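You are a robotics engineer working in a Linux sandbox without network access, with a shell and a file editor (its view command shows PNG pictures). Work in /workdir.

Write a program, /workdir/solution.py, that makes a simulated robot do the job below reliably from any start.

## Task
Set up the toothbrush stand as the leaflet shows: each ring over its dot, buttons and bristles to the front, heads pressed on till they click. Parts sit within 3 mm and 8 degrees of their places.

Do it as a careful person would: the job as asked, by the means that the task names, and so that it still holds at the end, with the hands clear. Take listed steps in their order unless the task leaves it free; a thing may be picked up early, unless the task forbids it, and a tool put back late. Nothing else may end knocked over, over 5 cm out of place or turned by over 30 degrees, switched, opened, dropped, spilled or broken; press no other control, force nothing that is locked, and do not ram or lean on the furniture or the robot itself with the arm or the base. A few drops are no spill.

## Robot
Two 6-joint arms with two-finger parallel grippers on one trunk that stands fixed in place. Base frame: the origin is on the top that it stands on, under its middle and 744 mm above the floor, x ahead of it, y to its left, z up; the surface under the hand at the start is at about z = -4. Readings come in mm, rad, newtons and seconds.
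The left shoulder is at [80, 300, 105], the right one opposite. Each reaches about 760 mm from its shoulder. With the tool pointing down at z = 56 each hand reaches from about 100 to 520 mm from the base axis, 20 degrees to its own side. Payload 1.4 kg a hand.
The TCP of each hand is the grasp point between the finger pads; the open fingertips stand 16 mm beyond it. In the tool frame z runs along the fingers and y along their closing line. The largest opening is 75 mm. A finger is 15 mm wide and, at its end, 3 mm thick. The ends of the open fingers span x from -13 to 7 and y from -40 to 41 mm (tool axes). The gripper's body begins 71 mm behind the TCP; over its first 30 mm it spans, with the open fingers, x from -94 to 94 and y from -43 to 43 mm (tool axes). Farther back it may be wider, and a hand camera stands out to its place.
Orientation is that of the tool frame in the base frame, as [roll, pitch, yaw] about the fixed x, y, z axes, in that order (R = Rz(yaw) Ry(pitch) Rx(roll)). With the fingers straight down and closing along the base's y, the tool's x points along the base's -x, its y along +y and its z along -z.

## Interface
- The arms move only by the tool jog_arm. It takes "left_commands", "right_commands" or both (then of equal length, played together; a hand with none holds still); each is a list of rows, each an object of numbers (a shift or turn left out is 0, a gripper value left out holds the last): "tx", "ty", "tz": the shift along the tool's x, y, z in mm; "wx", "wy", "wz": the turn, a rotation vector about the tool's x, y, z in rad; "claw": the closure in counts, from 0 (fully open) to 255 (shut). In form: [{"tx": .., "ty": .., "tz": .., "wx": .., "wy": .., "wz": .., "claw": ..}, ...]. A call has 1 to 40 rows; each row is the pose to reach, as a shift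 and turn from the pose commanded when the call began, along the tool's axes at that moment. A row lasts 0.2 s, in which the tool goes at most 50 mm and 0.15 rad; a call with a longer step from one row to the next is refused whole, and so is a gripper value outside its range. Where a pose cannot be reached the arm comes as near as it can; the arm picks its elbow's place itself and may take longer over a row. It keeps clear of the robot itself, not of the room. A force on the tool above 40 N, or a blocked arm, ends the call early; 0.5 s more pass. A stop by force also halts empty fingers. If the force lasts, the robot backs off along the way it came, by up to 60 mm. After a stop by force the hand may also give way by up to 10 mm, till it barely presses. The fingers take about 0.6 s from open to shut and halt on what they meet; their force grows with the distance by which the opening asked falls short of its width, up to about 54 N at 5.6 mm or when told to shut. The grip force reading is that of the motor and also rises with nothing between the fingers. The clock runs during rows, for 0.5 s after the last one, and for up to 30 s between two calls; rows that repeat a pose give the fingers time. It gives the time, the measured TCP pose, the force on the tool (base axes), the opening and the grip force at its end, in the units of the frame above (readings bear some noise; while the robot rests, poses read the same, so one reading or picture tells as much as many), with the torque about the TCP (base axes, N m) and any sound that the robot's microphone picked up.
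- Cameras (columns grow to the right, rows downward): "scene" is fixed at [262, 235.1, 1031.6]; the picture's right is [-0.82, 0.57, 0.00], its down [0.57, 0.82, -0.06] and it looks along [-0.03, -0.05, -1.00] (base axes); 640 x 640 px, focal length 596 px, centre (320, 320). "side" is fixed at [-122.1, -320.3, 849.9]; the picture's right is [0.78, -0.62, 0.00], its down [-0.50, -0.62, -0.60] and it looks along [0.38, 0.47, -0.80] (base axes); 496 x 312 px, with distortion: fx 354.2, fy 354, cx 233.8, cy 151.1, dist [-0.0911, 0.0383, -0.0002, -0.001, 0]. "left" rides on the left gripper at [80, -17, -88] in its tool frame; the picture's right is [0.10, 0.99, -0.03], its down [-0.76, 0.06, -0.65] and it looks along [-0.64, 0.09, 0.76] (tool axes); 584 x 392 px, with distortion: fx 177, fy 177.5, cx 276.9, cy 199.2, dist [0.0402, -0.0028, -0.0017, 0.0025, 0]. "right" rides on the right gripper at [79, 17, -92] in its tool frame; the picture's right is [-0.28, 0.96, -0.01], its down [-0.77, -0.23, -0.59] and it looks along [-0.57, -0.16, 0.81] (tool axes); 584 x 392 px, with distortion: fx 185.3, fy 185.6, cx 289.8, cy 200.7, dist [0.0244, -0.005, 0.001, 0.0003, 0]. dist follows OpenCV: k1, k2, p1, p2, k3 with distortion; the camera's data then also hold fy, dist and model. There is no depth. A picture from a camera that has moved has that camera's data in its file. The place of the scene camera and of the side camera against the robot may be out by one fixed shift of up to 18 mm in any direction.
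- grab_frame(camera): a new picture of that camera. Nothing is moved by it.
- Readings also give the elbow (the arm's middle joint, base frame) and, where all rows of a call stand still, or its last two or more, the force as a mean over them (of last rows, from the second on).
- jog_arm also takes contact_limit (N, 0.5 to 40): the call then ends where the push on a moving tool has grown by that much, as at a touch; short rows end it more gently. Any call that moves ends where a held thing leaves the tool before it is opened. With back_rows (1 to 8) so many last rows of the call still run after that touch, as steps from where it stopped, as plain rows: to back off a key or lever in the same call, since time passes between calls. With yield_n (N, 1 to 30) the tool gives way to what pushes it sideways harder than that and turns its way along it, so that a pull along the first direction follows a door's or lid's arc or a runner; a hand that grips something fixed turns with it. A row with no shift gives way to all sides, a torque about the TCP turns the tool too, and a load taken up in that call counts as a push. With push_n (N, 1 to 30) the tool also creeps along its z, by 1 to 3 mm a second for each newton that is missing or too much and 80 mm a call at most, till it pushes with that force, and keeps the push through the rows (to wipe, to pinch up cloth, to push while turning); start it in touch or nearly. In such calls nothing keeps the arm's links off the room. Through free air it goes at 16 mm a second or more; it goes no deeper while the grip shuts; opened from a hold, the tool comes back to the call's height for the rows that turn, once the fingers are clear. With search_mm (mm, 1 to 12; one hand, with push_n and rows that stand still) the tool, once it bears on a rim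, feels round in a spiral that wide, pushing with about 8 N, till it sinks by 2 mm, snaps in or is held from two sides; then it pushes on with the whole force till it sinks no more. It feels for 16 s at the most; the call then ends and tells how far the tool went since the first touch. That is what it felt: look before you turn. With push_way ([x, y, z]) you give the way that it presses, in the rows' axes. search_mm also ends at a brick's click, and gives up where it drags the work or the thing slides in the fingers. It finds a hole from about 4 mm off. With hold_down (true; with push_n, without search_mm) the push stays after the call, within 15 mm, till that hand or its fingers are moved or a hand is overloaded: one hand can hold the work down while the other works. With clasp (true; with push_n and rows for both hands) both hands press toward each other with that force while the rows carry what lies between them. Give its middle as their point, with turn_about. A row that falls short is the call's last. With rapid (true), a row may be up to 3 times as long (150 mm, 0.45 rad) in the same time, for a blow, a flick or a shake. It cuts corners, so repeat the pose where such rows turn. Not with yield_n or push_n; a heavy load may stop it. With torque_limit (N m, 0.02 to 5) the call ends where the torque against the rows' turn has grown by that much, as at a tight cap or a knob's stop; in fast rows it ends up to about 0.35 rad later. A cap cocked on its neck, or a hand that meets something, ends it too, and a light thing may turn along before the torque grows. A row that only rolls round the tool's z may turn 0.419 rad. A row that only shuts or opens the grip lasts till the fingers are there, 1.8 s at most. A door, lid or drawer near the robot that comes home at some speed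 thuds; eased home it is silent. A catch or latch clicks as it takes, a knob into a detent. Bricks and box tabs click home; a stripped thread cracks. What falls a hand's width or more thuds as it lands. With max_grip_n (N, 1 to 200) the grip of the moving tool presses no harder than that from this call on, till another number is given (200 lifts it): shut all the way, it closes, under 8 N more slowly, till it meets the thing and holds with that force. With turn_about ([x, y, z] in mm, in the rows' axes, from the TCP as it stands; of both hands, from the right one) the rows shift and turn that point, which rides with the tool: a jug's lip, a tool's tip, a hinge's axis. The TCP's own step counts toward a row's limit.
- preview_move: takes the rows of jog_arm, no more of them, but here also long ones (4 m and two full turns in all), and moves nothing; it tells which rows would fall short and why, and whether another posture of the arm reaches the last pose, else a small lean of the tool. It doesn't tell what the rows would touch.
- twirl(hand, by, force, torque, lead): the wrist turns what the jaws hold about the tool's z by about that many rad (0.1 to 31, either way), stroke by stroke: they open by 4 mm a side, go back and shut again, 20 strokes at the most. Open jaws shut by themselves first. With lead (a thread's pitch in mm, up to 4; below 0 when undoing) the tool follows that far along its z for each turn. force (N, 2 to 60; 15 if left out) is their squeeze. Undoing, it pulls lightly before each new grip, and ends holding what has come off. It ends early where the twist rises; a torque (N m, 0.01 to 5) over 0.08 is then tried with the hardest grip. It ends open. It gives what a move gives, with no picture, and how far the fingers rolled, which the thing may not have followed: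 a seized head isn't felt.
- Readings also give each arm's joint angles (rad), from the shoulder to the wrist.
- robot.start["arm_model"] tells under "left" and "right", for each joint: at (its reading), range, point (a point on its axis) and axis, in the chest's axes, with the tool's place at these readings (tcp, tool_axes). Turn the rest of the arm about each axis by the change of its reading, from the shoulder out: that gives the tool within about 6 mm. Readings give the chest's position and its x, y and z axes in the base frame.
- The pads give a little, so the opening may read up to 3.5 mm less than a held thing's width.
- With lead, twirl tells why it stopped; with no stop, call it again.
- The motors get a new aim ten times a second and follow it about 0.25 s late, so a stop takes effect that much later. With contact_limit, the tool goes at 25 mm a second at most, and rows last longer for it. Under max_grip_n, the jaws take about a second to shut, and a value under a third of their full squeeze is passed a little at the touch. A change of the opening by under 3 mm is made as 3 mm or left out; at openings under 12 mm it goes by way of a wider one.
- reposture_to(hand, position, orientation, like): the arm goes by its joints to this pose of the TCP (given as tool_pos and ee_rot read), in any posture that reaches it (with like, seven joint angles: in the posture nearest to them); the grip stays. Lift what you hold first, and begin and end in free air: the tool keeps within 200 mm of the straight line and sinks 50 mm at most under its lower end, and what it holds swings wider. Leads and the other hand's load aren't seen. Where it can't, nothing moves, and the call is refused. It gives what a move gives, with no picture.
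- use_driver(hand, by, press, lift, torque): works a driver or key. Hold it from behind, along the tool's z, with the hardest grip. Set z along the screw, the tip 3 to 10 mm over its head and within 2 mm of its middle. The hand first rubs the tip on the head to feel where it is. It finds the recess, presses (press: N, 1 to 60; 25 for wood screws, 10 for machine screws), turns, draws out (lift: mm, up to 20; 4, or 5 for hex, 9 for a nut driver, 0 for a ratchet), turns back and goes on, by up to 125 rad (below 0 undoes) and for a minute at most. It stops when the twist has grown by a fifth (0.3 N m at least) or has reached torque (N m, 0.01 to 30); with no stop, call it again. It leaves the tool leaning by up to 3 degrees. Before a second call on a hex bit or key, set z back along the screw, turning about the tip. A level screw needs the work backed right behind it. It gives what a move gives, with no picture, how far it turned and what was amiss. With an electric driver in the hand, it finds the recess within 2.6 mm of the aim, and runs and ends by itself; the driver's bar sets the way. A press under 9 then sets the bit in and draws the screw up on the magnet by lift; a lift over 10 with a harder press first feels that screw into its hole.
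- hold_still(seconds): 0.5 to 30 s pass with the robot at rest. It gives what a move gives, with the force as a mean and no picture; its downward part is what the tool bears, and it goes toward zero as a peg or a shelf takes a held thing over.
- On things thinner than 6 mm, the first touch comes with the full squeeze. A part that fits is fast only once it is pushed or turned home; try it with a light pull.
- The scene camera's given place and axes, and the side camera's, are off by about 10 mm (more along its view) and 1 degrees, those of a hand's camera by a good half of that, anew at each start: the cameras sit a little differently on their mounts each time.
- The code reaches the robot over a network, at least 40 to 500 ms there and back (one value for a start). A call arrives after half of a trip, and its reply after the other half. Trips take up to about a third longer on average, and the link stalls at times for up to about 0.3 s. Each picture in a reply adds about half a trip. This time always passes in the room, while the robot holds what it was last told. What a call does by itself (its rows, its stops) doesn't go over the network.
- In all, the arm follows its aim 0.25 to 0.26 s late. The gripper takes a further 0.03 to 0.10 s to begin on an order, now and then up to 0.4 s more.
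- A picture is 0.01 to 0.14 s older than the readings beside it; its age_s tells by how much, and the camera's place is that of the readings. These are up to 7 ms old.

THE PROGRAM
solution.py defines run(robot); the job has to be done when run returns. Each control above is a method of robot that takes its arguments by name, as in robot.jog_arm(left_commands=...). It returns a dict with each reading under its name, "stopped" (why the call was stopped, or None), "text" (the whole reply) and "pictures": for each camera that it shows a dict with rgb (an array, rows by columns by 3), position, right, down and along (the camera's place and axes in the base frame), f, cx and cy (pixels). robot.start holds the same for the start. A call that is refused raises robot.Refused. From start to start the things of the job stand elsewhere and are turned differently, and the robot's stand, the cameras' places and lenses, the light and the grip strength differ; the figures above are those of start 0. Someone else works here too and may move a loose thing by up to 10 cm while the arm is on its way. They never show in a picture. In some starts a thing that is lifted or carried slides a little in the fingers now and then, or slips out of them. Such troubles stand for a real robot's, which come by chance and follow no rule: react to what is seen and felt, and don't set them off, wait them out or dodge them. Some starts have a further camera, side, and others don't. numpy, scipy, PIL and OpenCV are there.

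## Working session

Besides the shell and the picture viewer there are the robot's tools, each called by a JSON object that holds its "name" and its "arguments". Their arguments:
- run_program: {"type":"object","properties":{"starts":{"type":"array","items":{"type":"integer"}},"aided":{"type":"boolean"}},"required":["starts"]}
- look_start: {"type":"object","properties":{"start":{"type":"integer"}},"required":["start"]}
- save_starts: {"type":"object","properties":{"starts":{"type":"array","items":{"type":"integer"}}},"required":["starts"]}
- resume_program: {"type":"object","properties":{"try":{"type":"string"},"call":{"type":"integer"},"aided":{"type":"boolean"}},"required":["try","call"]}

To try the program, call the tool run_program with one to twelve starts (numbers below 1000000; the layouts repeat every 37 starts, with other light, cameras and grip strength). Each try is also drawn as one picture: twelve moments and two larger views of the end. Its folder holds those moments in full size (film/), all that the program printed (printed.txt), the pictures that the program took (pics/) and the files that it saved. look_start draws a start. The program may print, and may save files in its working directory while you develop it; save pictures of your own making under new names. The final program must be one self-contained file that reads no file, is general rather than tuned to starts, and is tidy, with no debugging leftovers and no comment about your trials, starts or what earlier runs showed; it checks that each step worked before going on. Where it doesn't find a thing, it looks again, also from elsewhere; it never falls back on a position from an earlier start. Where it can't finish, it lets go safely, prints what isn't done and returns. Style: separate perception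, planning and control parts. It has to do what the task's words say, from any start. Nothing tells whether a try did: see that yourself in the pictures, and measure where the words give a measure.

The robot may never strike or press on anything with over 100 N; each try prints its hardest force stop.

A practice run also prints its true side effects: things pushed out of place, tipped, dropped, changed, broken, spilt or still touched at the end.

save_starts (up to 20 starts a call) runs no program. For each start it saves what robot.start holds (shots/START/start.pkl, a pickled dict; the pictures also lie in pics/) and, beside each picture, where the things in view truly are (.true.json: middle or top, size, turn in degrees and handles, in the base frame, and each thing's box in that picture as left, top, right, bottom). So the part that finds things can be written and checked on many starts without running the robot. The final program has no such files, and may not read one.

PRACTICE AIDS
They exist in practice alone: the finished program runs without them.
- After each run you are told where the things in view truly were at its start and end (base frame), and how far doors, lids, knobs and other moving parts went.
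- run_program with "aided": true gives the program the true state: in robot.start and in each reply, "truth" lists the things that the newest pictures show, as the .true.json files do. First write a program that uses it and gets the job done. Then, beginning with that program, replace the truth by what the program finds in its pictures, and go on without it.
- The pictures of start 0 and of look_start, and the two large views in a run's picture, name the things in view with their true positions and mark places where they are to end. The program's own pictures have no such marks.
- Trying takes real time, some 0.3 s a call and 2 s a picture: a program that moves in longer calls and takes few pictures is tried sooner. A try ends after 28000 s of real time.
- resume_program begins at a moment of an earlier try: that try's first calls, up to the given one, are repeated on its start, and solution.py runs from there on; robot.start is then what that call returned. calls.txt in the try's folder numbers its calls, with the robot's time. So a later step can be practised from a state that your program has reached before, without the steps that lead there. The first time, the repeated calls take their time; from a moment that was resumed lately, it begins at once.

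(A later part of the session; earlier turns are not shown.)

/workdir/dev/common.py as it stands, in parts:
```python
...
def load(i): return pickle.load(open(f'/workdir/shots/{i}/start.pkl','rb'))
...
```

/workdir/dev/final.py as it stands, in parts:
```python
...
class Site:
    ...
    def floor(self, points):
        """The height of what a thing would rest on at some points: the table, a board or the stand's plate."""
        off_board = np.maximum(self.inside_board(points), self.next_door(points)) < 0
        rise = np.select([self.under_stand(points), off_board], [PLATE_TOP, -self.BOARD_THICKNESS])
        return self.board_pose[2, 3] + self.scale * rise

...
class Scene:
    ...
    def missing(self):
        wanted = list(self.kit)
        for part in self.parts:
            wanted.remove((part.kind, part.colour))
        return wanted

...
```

```bash
cd /workdir && ls -t dev | head -12 && cat dev/u14.py && cat dev/state.py && cat dev/lib.py
```

```text
final.py
cache
u14.py
u13.py
u12.py
u11.py
u10.py
u9.py
u8.py
u7.py
u6.py
u5.py
from state import *
C=[]
want={'025_start4':('handle',(287,121,56)),'027_start14':('head',(247,42,38)),'021_start4':('handle',(364,313,74)),'026_start4':('head',(299,-99,15)),'021_start9':('handle',(180,97,17)),'027_start7':('head',(212,-22,23)),'027_start11':('head',(335,-56,21)),'027_start8':('handle',(251,58,14))}
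for run,(k,c) in want.items():
    m=0
    for label,n,V,S,p,T in snaps(run,'search'):
        t=[t for t in T if t['name'].endswith(k) and norm(np.array(t['centre'])-c)<6]
        if t and len([v for v in best_views(V[-4:],np.array(c),4) if norm(v.eye-c)<300])>=2 and m<4:
            S.parts=[p for p in S.parts if norm(p.middle-c)>25]
            C.append((run,n,k,t[0],V,S)); m+=1
J=job_at('037_start60',79); S=J.scene; P=picfile('033_start60',0)
h=min((p for p in S.parts if p.kind is HANDLE),key=lambda p:norm(p.middle-[363,23,72])); S.parts.remove(h)
for ns in((98,100),(98,100,104,106),(128,130,132,134),(208,210,212,214),(351,353,355,357)):
    C.append(('033_60',ns[-1],'handle',dict(centre=[459,-53,34],tilt=71),[plain(J,P[n],40 if 'right' in P[n] else 14) for n in ns],S))
pickle.dump(C,open('cache/rods.pkl','wb')); print([(c[0],c[1],len(c[4])) for c in C])
ims=[]
for run,n,k,t,V,S in C:
    if run in('025_start4','027_start14','026_start4'):
        c=np.array(t['centre'])
        for v in best_views(V,c,2): ims.append(overlay(v,c+(70 if k=='handle' else 45)*np.vstack([np.eye(3),-np.eye(3)]),250,0))
while len(ims)%6: ims.append(0*ims[0])
cv2.imwrite('/workdir/pics/a.png',np.vstack([np.hstack(ims[i:i+6]) for i in range(0,len(ims),6)])[...,::-1])
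"dev: replays a logged try up to a call and returns the Job (cached); views from plain runs"
from harness import *
import json
def job_at(run,upto):
    f=f'/workdir/dev/cache/job_{run}_{upto}.pkl'
    if not os.path.exists(f):
        keep=[]; init=lib.Job.__init__
        def grab(s,*a): init(s,*a); keep.append(s)
        lib.Job.__init__=grab; os.makedirs('/tmp/replay',exist_ok=True); go(None,run,upto,'/tmp/replay'); lib.Job.__init__=init
        J=keep[0]
        for a in J.rig.arms.values(): a.robot=None
        pickle.dump(J,open(f,'wb'))
    lib.debug=lambda *a:None
    return pickle.load(open(f,'rb'))
def picfile(run,call):
    F=sorted(glob.glob(f'/workdir/runs/{run}/pics/*.png'),key=lambda f:int(f.split('/')[-1].split('_')[0])); F=[f for f in F if '/000_' not in f]
    G=[int(l.split()[0]) for l in open(f'/workdir/runs/{run}/calls.txt') if 'grab' in l]
    return F[G.index(call)] if call else dict(zip(G,F))
def plain(J,f,opening=34,pull=np.zeros(6)):
    d=json.load(open(f[:-3]+'json')); d['rgb']=cv2.imread(f)[...,::-1].copy(); h=f.split('_')[-1][:-4]; arm=J.rig.arms[h]; v=View(h,d)
    q=arm.kinematics.solve(v.pose@invert(arm.calibration.stated_mount)); v.posture,v.opening=Posture(q,pull),opening
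    v.pose=arm.calibration.tool_at(arm.calibration.true_joints(v.posture))@arm.calibration.mount; J.rig.mask(v,2); J.scene.palette.balance(v); return v
"dev: loads all src parts into one namespace"
import glob,sys,os
sys.path.insert(0,'/workdir/dev')
from common import *
np.set_printoptions(precision=2,suppress=True,linewidth=170)
def debug(*a,**k): print(*a)
for _f in sorted(glob.glob(os.environ.get('SRC','/workdir/src')+'/*.py')): exec(compile(open(_f).read(),_f,'exec'))
View.colours=lambda self,p:self.sample(self.rgb.astype(np.float32),p); View.doubt=.6
def rd(r,h): return make_pose(Rotation.from_euler('xyz',r[h+'_ee_rot']).as_matrix(),r[h+'_tool_pos'])
def oldviews(run):
    s=load(int(run.split('start')[1])); cal={}
    for h in HANDS: cal[h]=ArmCalibration(Kinematics(s,h),invert(rd(s,h))@View(h,s['pictures'][h]).pose)
    V=[]
    for e in runpics(run):
        if e['cam'] not in HANDS: continue
        v=View(e['cam'],e['pic']); k=cal[v.name].kinematics; q=k.solve(v.pose@invert(cal[v.name].stated_mount))
        v.posture=Posture(q,k.solve(e['cmd'])-q); v.width=e['state'][v.name+'_gripper_width']; V.append(v)
    for h in HANDS:
        m=np.percentile([v.rgb.mean(2) for v in V if v.name==h],60,axis=0)<85
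        for v in V:
            if v.name==h: v.blocked=m
    return V,cal
from scipy.optimize import least_squares
def calviews(run):
    V,cal=oldviews(run); P,vals,X=pickle.load(open(f'/workdir/dev/cal_{run}.pkl','rb'))
    for v,p in zip(V,P): v.pose=p; v.blocked=ndimage.binary_dilation(v.blocked,iterations=4)
    for h in HANDS: cal[h].values=vals[h]
    return V,cal,X
def dimfit(model,x0,views,reaches=(6,4,3,2,1.5,1.5,1.2),sig=None):
    "model(dict,view)->points,tangents,visible"
    names=list(x0); x=np.array([x0[n] for n in names],float); xs=x.copy(); sg=np.array([(sig or {}).get(n,30) for n in names])
    for reach in reaches:
        ob=[]
        for v in views:
            p,t,vis=model(dict(zip(names,x)),v); e,a,w=find_edges(v,p,t,reach); ob.append((v,e,a,np.sqrt(w*vis)))
        f=lambda x:np.concatenate([(((v.project(model(dict(zip(names,x)),v)[0])-e)*a).sum(1)*w)[w>0] for v,e,a,w in ob]+[np.repeat((x-xs)/sg/10,100)])
        r=least_squares(f,x,loss='cauchy',f_scale=reach/4,max_nfev=10); x=r.x
    print('med',np.median(abs(r.fun[:-100*len(x)])),len(r.fun)-100*len(x),{n:round(float(a),2) for n,a in zip(names,x)})
    return dict(zip(names,x))
def overlay(v,pts,size=500,pad=8,extra=()):
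    u=v.project(pts); ok=((u>0)&(u<v.size)).all(1); u0=u[ok] if ok.any() else np.array([[0,0],v.size])
    c=(u0.min(0)+u0.max(0))/2; h=(u0.max(0)-u0.min(0)).max()/2+pad; s=size/(2*h)*(-1 if v.name in HANDS else 1)
    M=np.array([[s,0,size/2-s*c[0]],[0,s,size/2-s*c[1]]]); im=cv2.warpAffine(v.rgb,M,(size,size),flags=cv2.INTER_CUBIC)
    for uu,col in [(u,(0,255,0))]+[(v.project(e),(255,0,0)) for e in extra]:
        for p in uu*s+M[:,2]: cv2.circle(im,(int(p[0]*8),int(p[1]*8)),7,col,-1,cv2.LINE_AA,3)
    return im
def sideview(v,base,w,z0,z1,res=0.25,grid=10,axis=UP):
    base=np.array(base,float); t=unit(np.cross(base-v.eye,axis)); x,z=np.meshgrid(np.arange(-w,w,res),np.arange(z1,z0,-res))
    im=np.clip(v.colours(v.project(base+x[...,None]*t+z[...,None]*axis)),0,255).astype(np.uint8)
    for zz in np.arange(np.ceil(z0/grid)*grid,z1,grid):
        r=min(int(round((z1-zz)/res)),len(im)-1); im[r,::4]=(0,255,0); cv2.putText(im,str(int(zz)),(0,r),0,0.35,(0,255,0),1)
    for xx in np.arange(np.ceil(-w/grid)*grid,w,grid): im[::4,int(round((xx+w)/res))]=(0,255,0)
    return im
def tool_rot(az,pitch,roll=0.): return rot_z(az)@rot_y(np.pi-pitch)@rot_z(roll)
def tpose(A,p,pitch,daz=0,roll=0,az=None):
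    p=np.array(p,float); return make_pose(tool_rot(heading(p-A.kinematics.base)+daz if az is None else az,pitch,roll),p)
def jgo(A,T,**k):
    q=A.calibration.joints_for(T); assert A.kinematics.slack(q)>0.02,(q,T[:3,3]); A.follow([q],**k)
def devarms(robot,run):
    vals=pickle.load(open(f'/workdir/dev/cal_{run}.pkl','rb'))[1]; AA=[Arm(robot,h) for h in HANDS]
    for A in AA:
        A.calibration.values=vals[A.hand]; p=A.tool[:3,3]
        jgo(A,tpose(A,p+[-5,0,60],0.3),dwell=0); jgo(A,tpose(A,p+[-40,0,140],0.6)); A.anchor()
    return AA
def tr(A,name,near):
    c=[t for t in A.reading['truth'] if t['name'].endswith(name)]
    t=min(c,key=lambda t:norm(np.array(t['centre'])-near)); return t
def trs(A,name,near):
    try: t=tr(A,name,near); return f"{name} {t['centre']} yaw {t['yaw']} tilt {t['tilt']} z {t['foot_top_z']}"
    except Exception: return name+' ?'
def extra(A): return {k:v for k,v in A.reading.items() if not k.startswith(('left_','right_','chest','left joints','right joints')) and k not in('text','t','truth','pictures','stopped')}
class Wrap:
    def __init__(s,robot,start): s._r=robot; s.start=start
    def __getattr__(s,k): return getattr(s._r,k)
def resumearms(robot,run):
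    vals=pickle.load(open(f'/workdir/dev/cal_{run}.pkl','rb'))[1]; W=Wrap(robot,load(int(run.split('start')[1]))); AA=[Arm(W,h) for h in HANDS]
    for A in AA: A.calibration.values=vals[A.hand]; A.rest(); A.anchor()
    return AA
def drawhulls(im,v,pieces,col,s=2):
    for hull,P in pieces:
        p=apply(P,hull.rim); p=p[unapply(v.pose,p)[:,2]>8]
        if len(p)>2: cv2.polylines(im,[cv2.convexHull(((v.project(p)+.5)*s).astype(np.int32))],True,col,1)
def loadsurvey(run):
    s,out=pickle.load(open(f'/workdir/runs/{run}/survey.pkl','rb')); cal={};sh={};V=[];F=[];tru={}
    for h in HANDS: cal[h]=ArmCalibration(Kinematics(s,h),invert(rd(s,h))@View(h,s['pictures'][h]).pose); sh[h]=ArmShape(cal[h].kinematics,cal[h].stated_mount)
    for e in out:
        v=View(e['name'],e['pic']); v.truth=e['truth']
        if v.name not in HANDS: F.append(v); continue
        c=cal[v.name]; o=HANDS[1-HANDS.index(v.name)]; q=c.kinematics.solve(v.pose@invert(c.stated_mount)); v.posture=Posture(q,e['command']-q); v.opening=e['opening']; v.other=e['other']
        pcs=sh[v.name].whole(q,c.kinematics.pose(q),e['opening']); qo=e['other'][0]
        v.blocked=ndimage.binary_dilation(v.outline_mask([apply(P,h.rim) for h,P in pcs[:7]+pcs[10:]+sh[o].whole(qo,cal[o].kinematics.pose(qo),e['other'][2])]),iterations=12); V.append(v)
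    return s,V,F,cal,sh
SURV=['011_start3','011_start13']+[f'012_start{i}' for i in (1,2,4,5,9,12,19,20,21,23,24,30)]
def survey(run):
    s,V,F,cal,sh=loadsurvey(run); f=f'/workdir/dev/cache/{run}.pkl'
    if not os.path.exists(f):
        X=calibrate_arms(V,cal); pickle.dump(([v.pose for v in V],{h:cal[h].values for h in HANDS},X),open(f,'wb'))
    P,vals,X=pickle.load(open(f,'rb'))
    for h in HANDS: cal[h].values=vals[h]
    for v,p in zip(V,P):
        v.pose=p; v.doubt=.25; c=cal[v.name]; o=HANDS[1-HANDS.index(v.name)]; v.tool=p@invert(c.mount); pcs=sh[v.name].whole(c.true_joints(v.posture),v.tool,v.opening); qo=cal[o].true_joints(Posture(v.other[0],np.zeros(6)))
        v.blocked=ndimage.binary_dilation(v.outline_mask([apply(P,h.rim) for h,P in pcs[:7]+pcs[10:]+sh[o].whole(qo,cal[o].tool_at(qo),v.other[2])]),iterations=2)
    T={}
    for v in V+F:
        for t in v.truth: T[(t['name'],round(t['centre'][0]/8),round(t['centre'][1]/8))]=t
    return s,V,F,cal,X,list(T.values())

KN={'handle':HANDLE,'ring':RING,'head':HEAD,'cover':COVER,'cup':CUP}
def tparts(T):
    out=[]
    for t in T:
        k=KN.get(t['name'].split()[-1])
        if k and not any(o[1]['name']==t['name'] and norm(np.array(o[1]['centre'])-t['centre'])<10 for o in out): out.append((k,t))
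    return out
def nearviews(V,p,n=8):
    return sorted([v for v in V if v.shows(v.project(p),8) and unapply(v.pose,p)[2]>30],key=lambda v:v.pixel_size(p))[:n]
def showfit(shape,P,v,size=300,pad=8):
    return overlay(v,apply(P,shape.outline(unapply(P,v.eye))[0]),size,pad)
def psurvey(run):
    s,V,F,cal,X,T=survey(run); sh={h:ArmShape(cal[h].kinematics,cal[h].mount) for h in HANDS}; pal=Palette(V,sh)
    for v in V: pal.balance(v)
    return V,cal,sh,pal,X,T
def untint(t): 
    g=t[...,2]*10; return np.clip(np.exp(np.stack([g+t[...,0],g,g+t[...,1]],-1))*190,0,255).astype(np.uint8)
def pscene(run):
    V,cal,sh,pal,X,T=psurvey(run); site=find_stand(V,pal); find_board(V,pal,site); S=Scene(site,pal); f=f'/workdir/dev/cache/{run}_parts.pkl'
    if not os.path.exists(f):
        D=S.discover(V)
        for d in D:
            if S.is_new(d): print('doubt',d,d.middle,d.score); S.parts.append(d)
        pickle.dump([(p.kind.name,p.colour,p.pose,p.score) for p in S.parts],open(f,'wb'))
    S.parts=[Part(KN[n],c,part_shape(KN[n],site.scale),P,sc) for n,c,P,sc in pickle.load(open(f,'rb'))]; S.map_clutter(V,X)
    return V,cal,sh,S,T

def _kind(n): return KN[n]
Kind.__reduce__=lambda s:(_kind,(s.name,))
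Arm.force=property(lambda s:np.array(s.reading[s.hand+'_wrist_force']))
```

```bash
cd /workdir && cat src/05_things.py src/21_colour.py && sed -n 1,110p src/20_camera.py
```

```text
# ======================================================================================
# The things of the job, at their nominal size
# ======================================================================================

class Shape:
    """A rigid thing, as creases that can show as edges and as a stack of thin discs.

    A crease is a point, a tangent and the normals of the two faces that meet there.
    A disc is a centre, an axis, a radius, the slope of its rim and half its thickness.
    """

    def __init__(self, scale):
        self.scale = scale
        self.creases = np.zeros((0, 4, 3))
        self.marks = np.zeros((0, 4, 3))
        self.discs = np.zeros((0, 9))

    def middle(self):
        return UP * self.creases[:, 0, 2].max() / 2

    def bulk(self):
        """The point of the axis around which most of the thing lies."""
        return UP * np.average(self.discs[:, 2], weights=self.discs[:, 6] ** 2 * self.discs[:, 8])

    def add_wall(self, profile, centres, angles, pose=np.eye(4)):
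        """Adds the creases of a profile of (radius, height) that is swept around some centres."""
        profile = self.scale * np.array(profile, float)
        steps = np.diff(np.vstack([profile[0] * [0, 1], profile, profile[-1] * [0, 1]]), axis=0)
        normals = unit(steps[:, ::-1] * [1, -1])
        for corner, below, above in zip(profile, normals, normals[1:]):
            rows = np.stack([self.scale * centres + circle(*corner, angles), circle(1, 0, angles + np.pi / 2),
                             circle(*below, angles), circle(*above, angles)], 1) @ pose[:3, :3].T
            rows[:, 0] += pose[:3, 3]
            self.creases = np.vstack([self.creases, rows])

    def add_round(self, profile, rotation=np.eye(3), position=(0, 0, 0)):
        pose = make_pose(rotation, self.scale * np.array(position))
        self.add_wall(profile, 0, around(int(10 + 2 * max(radius for radius, _ in profile))), pose)
        for low, high in itertools.pairwise(self.scale * np.array(profile, float)):
            count = int(np.ceil((high[1] - low[1]) / 2.5))
            for share in (np.arange(count) + 0.5) / max(count, 1):
                radius, height = low + share * (high - low)
                disc = np.r_[apply(pose, height * UP), pose[:3, 2], radius, np.divide(*(high - low)),
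                             (high[1] - low[1]) / count / 2]
                self.discs = np.vstack([self.discs, disc])

    def add_mark(self, points, tangents, normals):
        """Adds the border of a painted patch."""
        rows = np.stack(np.broadcast_arrays(self.scale * points, tangents, 0 * points, normals), 1)
        self.marks = np.vstack([self.marks, rows])

    def outline(self, eye, marks=True):
        """Points of the edges that an eye can see, each with the direction out of the thing."""
        creases = np.vstack([self.creases, self.marks]) if marks else self.creases
        sight = eye - creases[:, 0]
        first, second = ((creases[:, 2:] * sight[:, None]).sum(2) > 0.02 * norm(sight)[:, None]).T
        outward = unit(np.cross(creases[:, 1], sight)) * np.where(second, 1, -1)[:, None]
        points, directions = [creases[first != second, 0]], [outward[first != second]]
        centres, axes, radii, slopes, _ = np.hsplit(self.discs, [3, 6, 7, 8])
        rise = ((eye - centres) * axes).sum(1, keepdims=True)
        level = eye - centres - rise * axes
        cosine = (radii + slopes * rise) / np.maximum(norm(level), 1e-6)[:, None]
        grazed = abs(cosine[:, 0]) < 1
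        for side in (-1, 1):
            radial = cosine * unit(level) + side * np.sqrt(abs(1 - cosine ** 2)) * np.cross(axes, unit(level))
            points.append((centres + radii * radial)[grazed])
            directions.append(unit(radial - slopes * axes)[grazed])
        points, directions = np.vstack(points), np.vstack(directions)
        seen = ~self.hides(eye, points + 0.6 * directions, 0.0, behind=not marks)
        return points[seen], directions[seen]

    def hides(self, eye, points, margin, behind=False):
        """Which lines of sight pass through the thing, before their points or also behind them."""
        centres, axes, (radii, slopes, halves) = self.discs[:, :3] - eye, self.discs[:, 3:6], self.discs[:, 6:].T
        rays = unit(points - eye)
        climb, height, ahead = rays @ axes.T + 1e-9, (centres * axes).sum(1), rays @ centres.T
        nearest = (ahead - climb * height) / np.maximum(1 - climb ** 2, 1e-9)
        nearest = np.clip(nearest, height / climb - halves / abs(climb), height / climb + halves / abs(climb))
        radial = nearest ** 2 - 2 * nearest * ahead + (centres ** 2).sum(1) - (nearest * climb - height) ** 2
        inside = radial < (radii + slopes * (nearest * climb - height) + margin) ** 2
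        return (inside & (nearest > 0) & (behind | (nearest < norm(points - eye)[:, None]))).any(1)

    def rims(self, count=12):
        """Points around each disc."""
        centres, axes, radii = self.discs[:, None, :3], self.discs[:, None, 3:6], self.discs[:, None, 6:7]
        sideways, angles = np.array([0.0, 1.0, 0.0]), around(count)[:, None]
        return centres + radii * (np.cos(angles) * sideways + np.sin(angles) * np.cross(axes, sideways))


@dataclass(frozen=True)
class Kind:
    """A sort of part. Its frame has its origin under its foot, z up and x to its front."""
    name: str
    profile: tuple
    plainest: float
    keyed: bool = False
    taper: float = 0.0

    @property
    def radius(self):
        return max(radius for radius, _ in self.profile)


HANDLE = Kind("handle", ((12.0, 0), (13.6, 2), (13.6, 98), (11.0, 125), (4.3, 125), (4.3, 142), (1.3, 147),
                         (1.3, 153.5)), 110, keyed=True)
RING = Kind("ring", ((9.3, 0), (10.4, 1.2), (10.4, 7.8), (9.3, 9)), 8)
HEAD = Kind("head", ((7.7, 0), (7.4, 22), (3.5, 47), (3.3, 62)), 66, keyed=True)
COVER = Kind("cover", ((11.6, 0), (11.6, 26.8), (11.0, 27.8)), 26)
CUP = Kind("cup", ((21.6, 0), (27.1, 77.5)), 60, taper=0.071)
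BRUSH, BRUSH_HEIGHT = ((5.0, -4), (6.3, -3), (6.3, 2.1), (5.6, 2.1), (5.6, 8.8)), 67.5
CIRCLE_MARKS = {RING: ((5.1, 9, 1), (5.1, 0, -1)), COVER: ((11.5, 27.3, 1), (11.5, 27.3, -1)), CUP: ((24.9, 77.5, 1),)}
PANEL_HEIGHTS, PANEL_ANGLE = (36, 103), 0.645

PLATE, PLATE_CORNER, PLATE_TOP = ((28, 0), (28, 15), (26, 18)), (22, 134), 18
DOTS, DOT_RADIUS = np.array([(30, 56 * k, PLATE_TOP) for k in (-1, 0, 1)]), 10.3
SOCKETS, SOCKET_SIZE = np.array([(-11.4, 56 * k, PLATE_TOP) for k in (-1, 0, 1)]), (18.5, 22)
CUP_SEATS, CUP_SEAT_SIZE = np.array([(0, 126 * k, PLATE_TOP) for k in (-1, 1)]), (27.5, 8)
PEGS_FROM_BOARD_CORNER, PEG_SIZE = np.array([(-57 - 75 * k, -45, 0) for k in range(3)]), (4.5, 10)


@functools.cache
def part_shape(kind, scale):
    shape = Shape(scale)
    shape.add_round(kind.profile)
    if kind is HEAD:
        shape.add_round(BRUSH, rot_y(np.pi / 2), BRUSH_HEIGHT * UP)
    for radius, height, facing in CIRCLE_MARKS.get(kind, ()):
        angles = around(int(10 + 2 * radius))
        shape.add_mark(circle(radius, height, angles), circle(facing, 0, angles + np.pi / 2), facing * UP)
    if kind is HANDLE:
        arc = np.linspace(-0.8, 0.8, 7) * PANEL_ANGLE
        for side, height in zip((-1, 1), PANEL_HEIGHTS):
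            shape.add_mark(circle(kind.radius, np.linspace(*PANEL_HEIGHTS, 24)[1:-1], side * PANEL_ANGLE),
                           side * UP, circle(1, 0, side * PANEL_ANGLE))
            shape.add_mark(circle(kind.radius, height, arc), circle(-side, 0, arc + np.pi / 2), circle(1, 0, arc))
    return shape


@functools.cache
def stand_shape(scale):
    shape = Shape(scale)
    angles = around(32)
    signs = np.sign(circle(1, 0, angles))
    along = np.linspace(-0.97, 0.97, 40)
    centres = np.vstack([signs] + [np.c_[0 * along + side, along, 0 * along] for side in (1, -1)]
                        + [np.c_[along, 0 * along + side, 0 * along][::3] for side in (1, -1)])
    turns = np.r_[angles, np.repeat([0, np.pi], 40), np.repeat([np.pi / 2, -np.pi / 2], 14)]
    shape.add_wall(PLATE, centres * np.r_[PLATE_CORNER, 0], turns)
    for dot in DOTS:
        shape.add_mark(dot + circle(DOT_RADIUS, 0, angles), circle(1, 0, angles + np.pi / 2), UP)
    return shape


# ======================================================================================
# Perception: colours
# ======================================================================================

def tint(rgb):
    """Colours as log red over green, log blue over green, and a tenth of the log brightness."""
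    red, green, blue = np.moveaxis(np.log(np.asarray(rgb, np.float32) + 3), -1, 0)
    return np.stack([red - green, blue - green, 0.1 * green], -1)


class Palette:
    """The colours of the scene as tints against white; the grey fingers tell each camera's white."""

    DOT_COLOURS = ("pink", "teal", "yellow")
    STRESS = np.array([1, 1, 2.5], np.float32)
    FINGER = (0.07, -0.08, -0.137)
    USUAL = {"pink": (0.52, 0.18, -0.05), "teal": (-0.8, 0.02, -0.04), "yellow": (0.15, -1.0, -0.01),
             "blue": (-0.3, 0.24, -0.09), "mint": (-0.12, -0.17, -0.05), "white": (0.04, -0.04, -0.02),
             "dark": (0.04, -0.04, -0.17), "board": (0.2, -0.15, -0.05), "table": (0.13, -0.3, -0.01)}

    def __init__(self, views, shapes):
        self.colours = {name: np.array(value, np.float32) for name, value in self.USUAL.items()}
        self.white = {}
        for hand in HANDS:
            greys = []
            for view in (view for view in views if view.name == hand):
                fingers = shapes[hand].hand(view.tool, view.opening)[:6]
                mask = view.outline_mask([apply(pose, hull.rim) for hull, pose in fingers])
                greys.append(np.median(tint(view.rgb[ndimage.binary_erosion(mask, iterations=8)]), 0))
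            self.white[hand] = (np.median(greys, 0) - self.FINGER).astype(np.float32)

    def balance(self, view):
        view.white = tuple(self.white[view.name])

    def likeness(self, name, tints):
        """From 0 to 1: how much nearer tints are to one colour than to any other."""
        own = self.colours[name]
        rivals = np.array([value for other, value in self.colours.items() if other != name])
        gaps = own - rivals
        leads = (tints @ gaps.T - ((own + rivals) / 2 * gaps).sum(1)) / (gaps ** 2).sum(1)
        return np.clip(0.5 + 2.5 * leads.min(-1), 0, 1)

    def name_dots(self, steps):
        """The colours of the stand's dots, going by the steps in tint from the plate to them; none if they do not fit."""
        def agreement(names):
            usual = np.array([self.USUAL[name] for name in names]) - self.USUAL["white"]
            return ((steps * unit(usual)).sum(1) / (norm(steps) + 0.08)).min()

        names = max(itertools.permutations(self.DOT_COLOURS), key=agreement)
        return list(names) if agreement(names) > 0.5 else None

    def contrast(self, name, inside, outside):
        """From 0 to 1: how well the step from a background to a patch leads toward a colour.

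        The colour may be seen in plain light, or in shade and tinged by the board.
        """
        step, best = (inside - outside) * self.STRESS, 0
        for light in (0, self.colours["board"] * np.float32([0.6, 0.6, 0.7])):
            way = (self.colours[name] + light - outside) * self.STRESS
            length = (way ** 2).sum(-1) + 0.003
            progress = (step * way).sum(-1) / length
            stray = ((step - progress[..., None] * way) ** 2 / self.STRESS).sum(-1)
            straight = np.exp(-0.5 * stray / (0.002 + 0.12 * length * progress ** 2))
            best = np.maximum(best, np.clip(np.minimum(progress / 0.5, 2.6 - progress), 0, 1) * straight)
        return best


def level_grid(low, high, step, height):
    """A grid of points on a level, indexed by x and y."""
    x, y = np.meshgrid(np.arange(low[0], high[0], step), np.arange(low[1], high[1], step), indexing="ij")
    return np.stack([x, y, np.full(x.shape, height)], -1).astype(float)


def common_tints(views, points):
    """The median tint that the pictures show at each point of a grid, and how many show it."""
    layers = np.full((len(views),) + points.shape, np.inf, np.float32)
    for layer, view in zip(layers, views):
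        pixels, sight = view.project(points), view.eye - points
        seen = view.shows(pixels) & (sight[..., 2] > 0.25 * norm(sight)) & (norm(sight) < 3 * view.focal[0])
        layer[seen] = view.sample(view.tints, pixels, cv2.INTER_LINEAR)[seen]
    counts = np.isfinite(layers[..., 0]).sum(0)
    layers.sort(0)
    middle = [np.take_along_axis(layers, index[None, ..., None], 0)[0] for index in ((counts - 1) // 2, counts // 2)]
    return np.nan_to_num((middle[0] + middle[1]) / 2, posinf=0.0), counts


# ======================================================================================
# Perception: cameras and their calibration
# ======================================================================================

class View:
    """A picture with the lens and the pose of the camera that took it."""

    KEPT_READY = 12

    def __init__(self, name, picture):
        self.name = name
        self.rgb = np.ascontiguousarray(picture["rgb"], dtype=np.uint8)
        self.focal = np.array([picture["f"], picture.get("fy", picture["f"])], float)
        self.centre = np.array([picture["cx"], picture["cy"]], float) - 0.5
        self.distortion = np.array(picture.get("dist", np.zeros(5)), float)
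        axes = np.array([picture["right"], picture["down"], picture["along"]]).T
        self.pose = make_pose(Rotation.from_matrix(axes).as_matrix(), picture["position"])
        self.size = np.array(self.rgb.shape[1::-1])
        self.blocked = np.zeros(self.rgb.shape[:2], bool)
        self.posture = self.tool = self.opening = self.white = None
        self.doubt = 0.6

    @property
    def eye(self):
        return self.pose[:3, 3]

    def project(self, points):
        local = unapply(self.pose, points)
        flat = local[..., :2] / np.maximum(local[..., 2:], 1e-3)
        widest = 0.65 * norm(self.size / self.focal)
        flat = flat * np.minimum(1, widest / np.maximum(norm(flat), 1e-9))[..., None]
        x, y = flat[..., 0], flat[..., 1]
        k1, k2, p1, p2, k3 = self.distortion
        r = x * x + y * y
        gain = 1 + r * (k1 + r * (k2 + r * k3))
        bent = np.stack([x * gain + 2 * p1 * x * y + p2 * (r + 2 * x * x),
                         y * gain + p1 * (r + 2 * y * y) + 2 * p2 * x * y], -1)
        return bent * self.focal + self.centre

    def straighten(self, pixels):
        """Pixels as coordinates on the undistorted plane at unit depth."""
        bent = (np.asarray(pixels, float).reshape(-1, 1, 2) - self.centre) / self.focal
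        stop = (cv2.TERM_CRITERIA_COUNT, 20, 0)
        return cv2.undistortPointsIter(bent, np.eye(3), self.distortion, None, None, stop)[:, 0]

    def rays(self, pixels):
        flat = self.straighten(pixels)
        return unit(np.c_[flat, np.ones(len(flat))]) @ self.pose[:3, :3].T

    def shows(self, pixels, margin=2):
        """Which pixels lie inside the picture and clear of the robot."""
        inside = ((pixels >= margin) & (pixels <= self.size - 1 - margin)).all(-1)
        return inside & ~self.lookup(self.blocked, pixels)

    def lookup(self, image, pixels):
        index = np.clip(np.rint(pixels), 0, self.size - 1).astype(int)
        return image[index[..., 1], index[..., 0]]

    @staticmethod
    def sample(image, pixels, method=cv2.INTER_CUBIC):
        """Values between pixels, for a two-dimensional array of places."""
        return cv2.remap(image, pixels.astype(np.float32), None, method, borderMode=cv2.BORDER_REPLICATE)

    @property
    @functools.lru_cache(KEPT_READY)
    def levels(self):
        """The picture with its shadows stretched, for finding edges."""
        return cv2.LUT(self.rgb, 22 * np.sqrt(np.arange(256, dtype=np.float32) + 12))

    @functools.lru_cache(KEPT_READY)
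    def tints_against(self, white):
        return tint(cv2.GaussianBlur(self.rgb, (0, 0), 0.6)) - np.float32(white)

    @property
    def tints(self):
        return self.tints_against(self.white)

    def outline_mask(self, clouds):
        """The pixels inside the convex outline of any of some clouds of points."""
        mask = np.zeros(self.rgb.shape[:2], np.uint8)
        for points in clouds:
            ahead = points[unapply(self.pose, points)[:, 2] > 8]
            if len(ahead) > 2:
                cv2.fillConvexPoly(mask, cv2.convexHull(np.rint(self.project(ahead)).astype(np.int32)), 1)
        return mask > 0

    def block(self, clouds, margin):
        self.blocked = ndimage.binary_dilation(self.outline_mask(clouds), iterations=margin)

    def pixel_size(self, point):
        return max(unapply(self.pose, point)[2], 20.0) / self.focal[0]


@dataclass
class Posture:
    """Joint readings, and how far the commands pull ahead of them."""
    joints: np.ndarray
    pull: np.ndarray


class ArmCalibration:
    """Where an arm's fingers and camera truly are for given joint readings.

    The values are the joints' offsets, their sag per N m, their backlash, the error of the
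    camera's mount and that of the arm's foot. Readings are taken to be about right in the home pose.
    """

    EXPECTED = np.r_[np.zeros(6), 1e-3 * np.array([0, 1.0, 1.4, 4, 15, 0, -2.7, -0.6, -0.5, -0.5, -1.1, -1.2]),
```

```bash
cd /workdir/dev && cat ed.py && cat u13.py u12.py | head -60; cat > u15.py <<'E'
from state import *
import time
C=pickle.load(open('cache/rods.pkl','rb'))
for run,n,k,t,V,S in C:
    print(run,n,k,np.round(t['centre']),t.get('tilt'),t.get('yaw'),len(V),[str(a.name)+b for a,b in S.missing()], 'floor',S.site.floor(np.array(t['centre'],float)).round(1))
E
python u15.py
```

```text
def sub(p,*pairs):
    p=p if p[0]=='/' else __import__('glob').glob('/workdir/src/'+p+'*')[0]; s=open(p).read()
    for a,b in zip(pairs[::2],pairs[1::2]):
        assert s.count(a)>=1,(p,a); s=s.replace(a,b)
    open(p,'w').write(s)
def block(p,a,b,new):
    "replaces from the text a up to (not including) the text b"
    p=__import__('glob').glob('/workdir/src/'+p+'*')[0]; s=open(p).read(); i=s.index(a); j=s.index(b,i+1) if b else len(s); open(p,'w').write(s[:i]+new+s[j:])
from harness import *
lib.debug=lambda *a:None
cases=[]
for f in sorted(glob.glob('/workdir/runs/0[23]*/snaps.pkl')):
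    run=f.split('/')[-2]; seen={}
    try:
      for e in stream(f):
        if e['label']!='search': continue
        for t in e['truth']:
            k=t['name'].split()[-1]
            if k not in KN: continue
            c=np.array(t['centre'])
            if any(p.kind.name==k and norm(apply(p.pose,part_shape(p.kind,e['site'].scale).middle)-c)<12 for p in e['parts']): continue
            key=(k,*np.round(c/10))
            seen.setdefault(key,[t,bool(e['site'].under_stand(c)),round(t['foot_top_z'][0]-e['site'].pose[2,3]),[]])[3].append(e['n'])
    except Exception as x: print(run,x)
    for key,(t,on,z,ns) in seen.items(): cases.append((run,key[0],t['centre'],t['tilt'],on,z,ns))
pickle.dump(cases,open('cache/cases.pkl','wb'))
import collections; print(collections.Counter(c[1] for c in cases))
for c in cases:
    if c[4] or 8<c[3]%90<78 or len(c[6])>3: print(c[0],c[1],np.int32(c[2]),c[3:6],c[6][0],len(c[6]))
from state import *
J=job_at('037_start60',79); S=J.scene; R='033_start60'; P=picfile(R,0); sc=J.scout
h=min((p for p in S.parts if p.kind is HANDLE),key=lambda p:norm(p.middle-[363,23,72])); S.parts.remove(h)
op=lambda f:40 if 'right' in f else 14
V={n:plain(J,P[n],op(P[n])) for n in (98,100,104,106,128,130,132,134,136,139,141,208,210,212,214,351,353,355,357)}
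for ns,spot in(((98,100),(363,-10)),((98,100,104,106),(363,-10)),((128,130,132,134),(440,-50)),((208,210,212,214),(440,-50)),((351,353,355,357),(440,-50))):
    views=[V[n] for n in ns]; spot=np.array(spot); t=time.time()
    G=list(S.guesses(views,level_grid(spot-150,spot+150,2.5,0),sc.overview)); print(ns,time.time()-t)
    for g in G:
        r=S.reconsider(g,best_views(views,g.middle,4),S.parts); print('  ',versus(g,[]),J.rig.terrain.buries(g),'->',versus(r,[]),r.pose[:3,2],round(r.support,2),round(r.seen,2))
025_start4 209 handle [287. 121.  56.] 74 -88.0 2 ['handlewhite'] floor 25.7
025_start4 297 handle [287. 121.  56.] 74 -88.0 6 ['handlewhite'] floor 25.7
025_start4 336 handle [287. 121.  56.] 74 -88.0 8 ['handlewhite'] floor 25.7
025_start4 502 handle [287. 121.  56.] 74 -88.0 4 ['handlewhite'] floor 25.7
027_start14 584 head [247.  42.  38.] 87 -134.0 2 ['headwhite'] floor 23.1
027_start14 596 head [247.  42.  38.] 87 -134.0 4 ['headwhite'] floor 23.1
027_start14 600 head [247.  42.  38.] 87 -134.0 6 ['headwhite'] floor 23.1
027_start14 691 head [247.  42.  38.] 87 -134.0 2 ['headwhite'] floor 23.1
021_start9 196 handle [180.  97.  17.] 107 -86.0 2 ['handlewhite'] floor 4.5
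021_start9 209 handle [180.  97.  17.] 107 -86.0 4 ['handlewhite'] floor 4.5
027_start7 541 head [212. -22.  23.] 71 -163.0 2 ['headwhite'] floor 6.9
027_start11 597 head [335. -56.  21.] 107 -95.0 4 ['headwhite'] floor 7.1
027_start8 1003 handle [251.  58.  14.] 91 -65.0 2 ['headwhite'] floor 3.0
027_start8 1007 handle [251.  58.  14.] 91 -65.0 4 ['headwhite'] floor 3.0
033_60 100 handle [459 -53  34] 71 None 2 ['handlewhite'] floor 0.4
033_60 106 handle [459 -53  34] 71 None 4 ['handlewhite'] floor 0.4
033_60 134 handle [459 -53  34] 71 None 4 ['handlewhite'] floor 0.4
033_60 214 handle [459 -53  34] 71 None 4 ['handlewhite'] floor 0.4
033_60 357 handle [459 -53  34] 71 None 4 ['handlewhite'] floor 0.4
```

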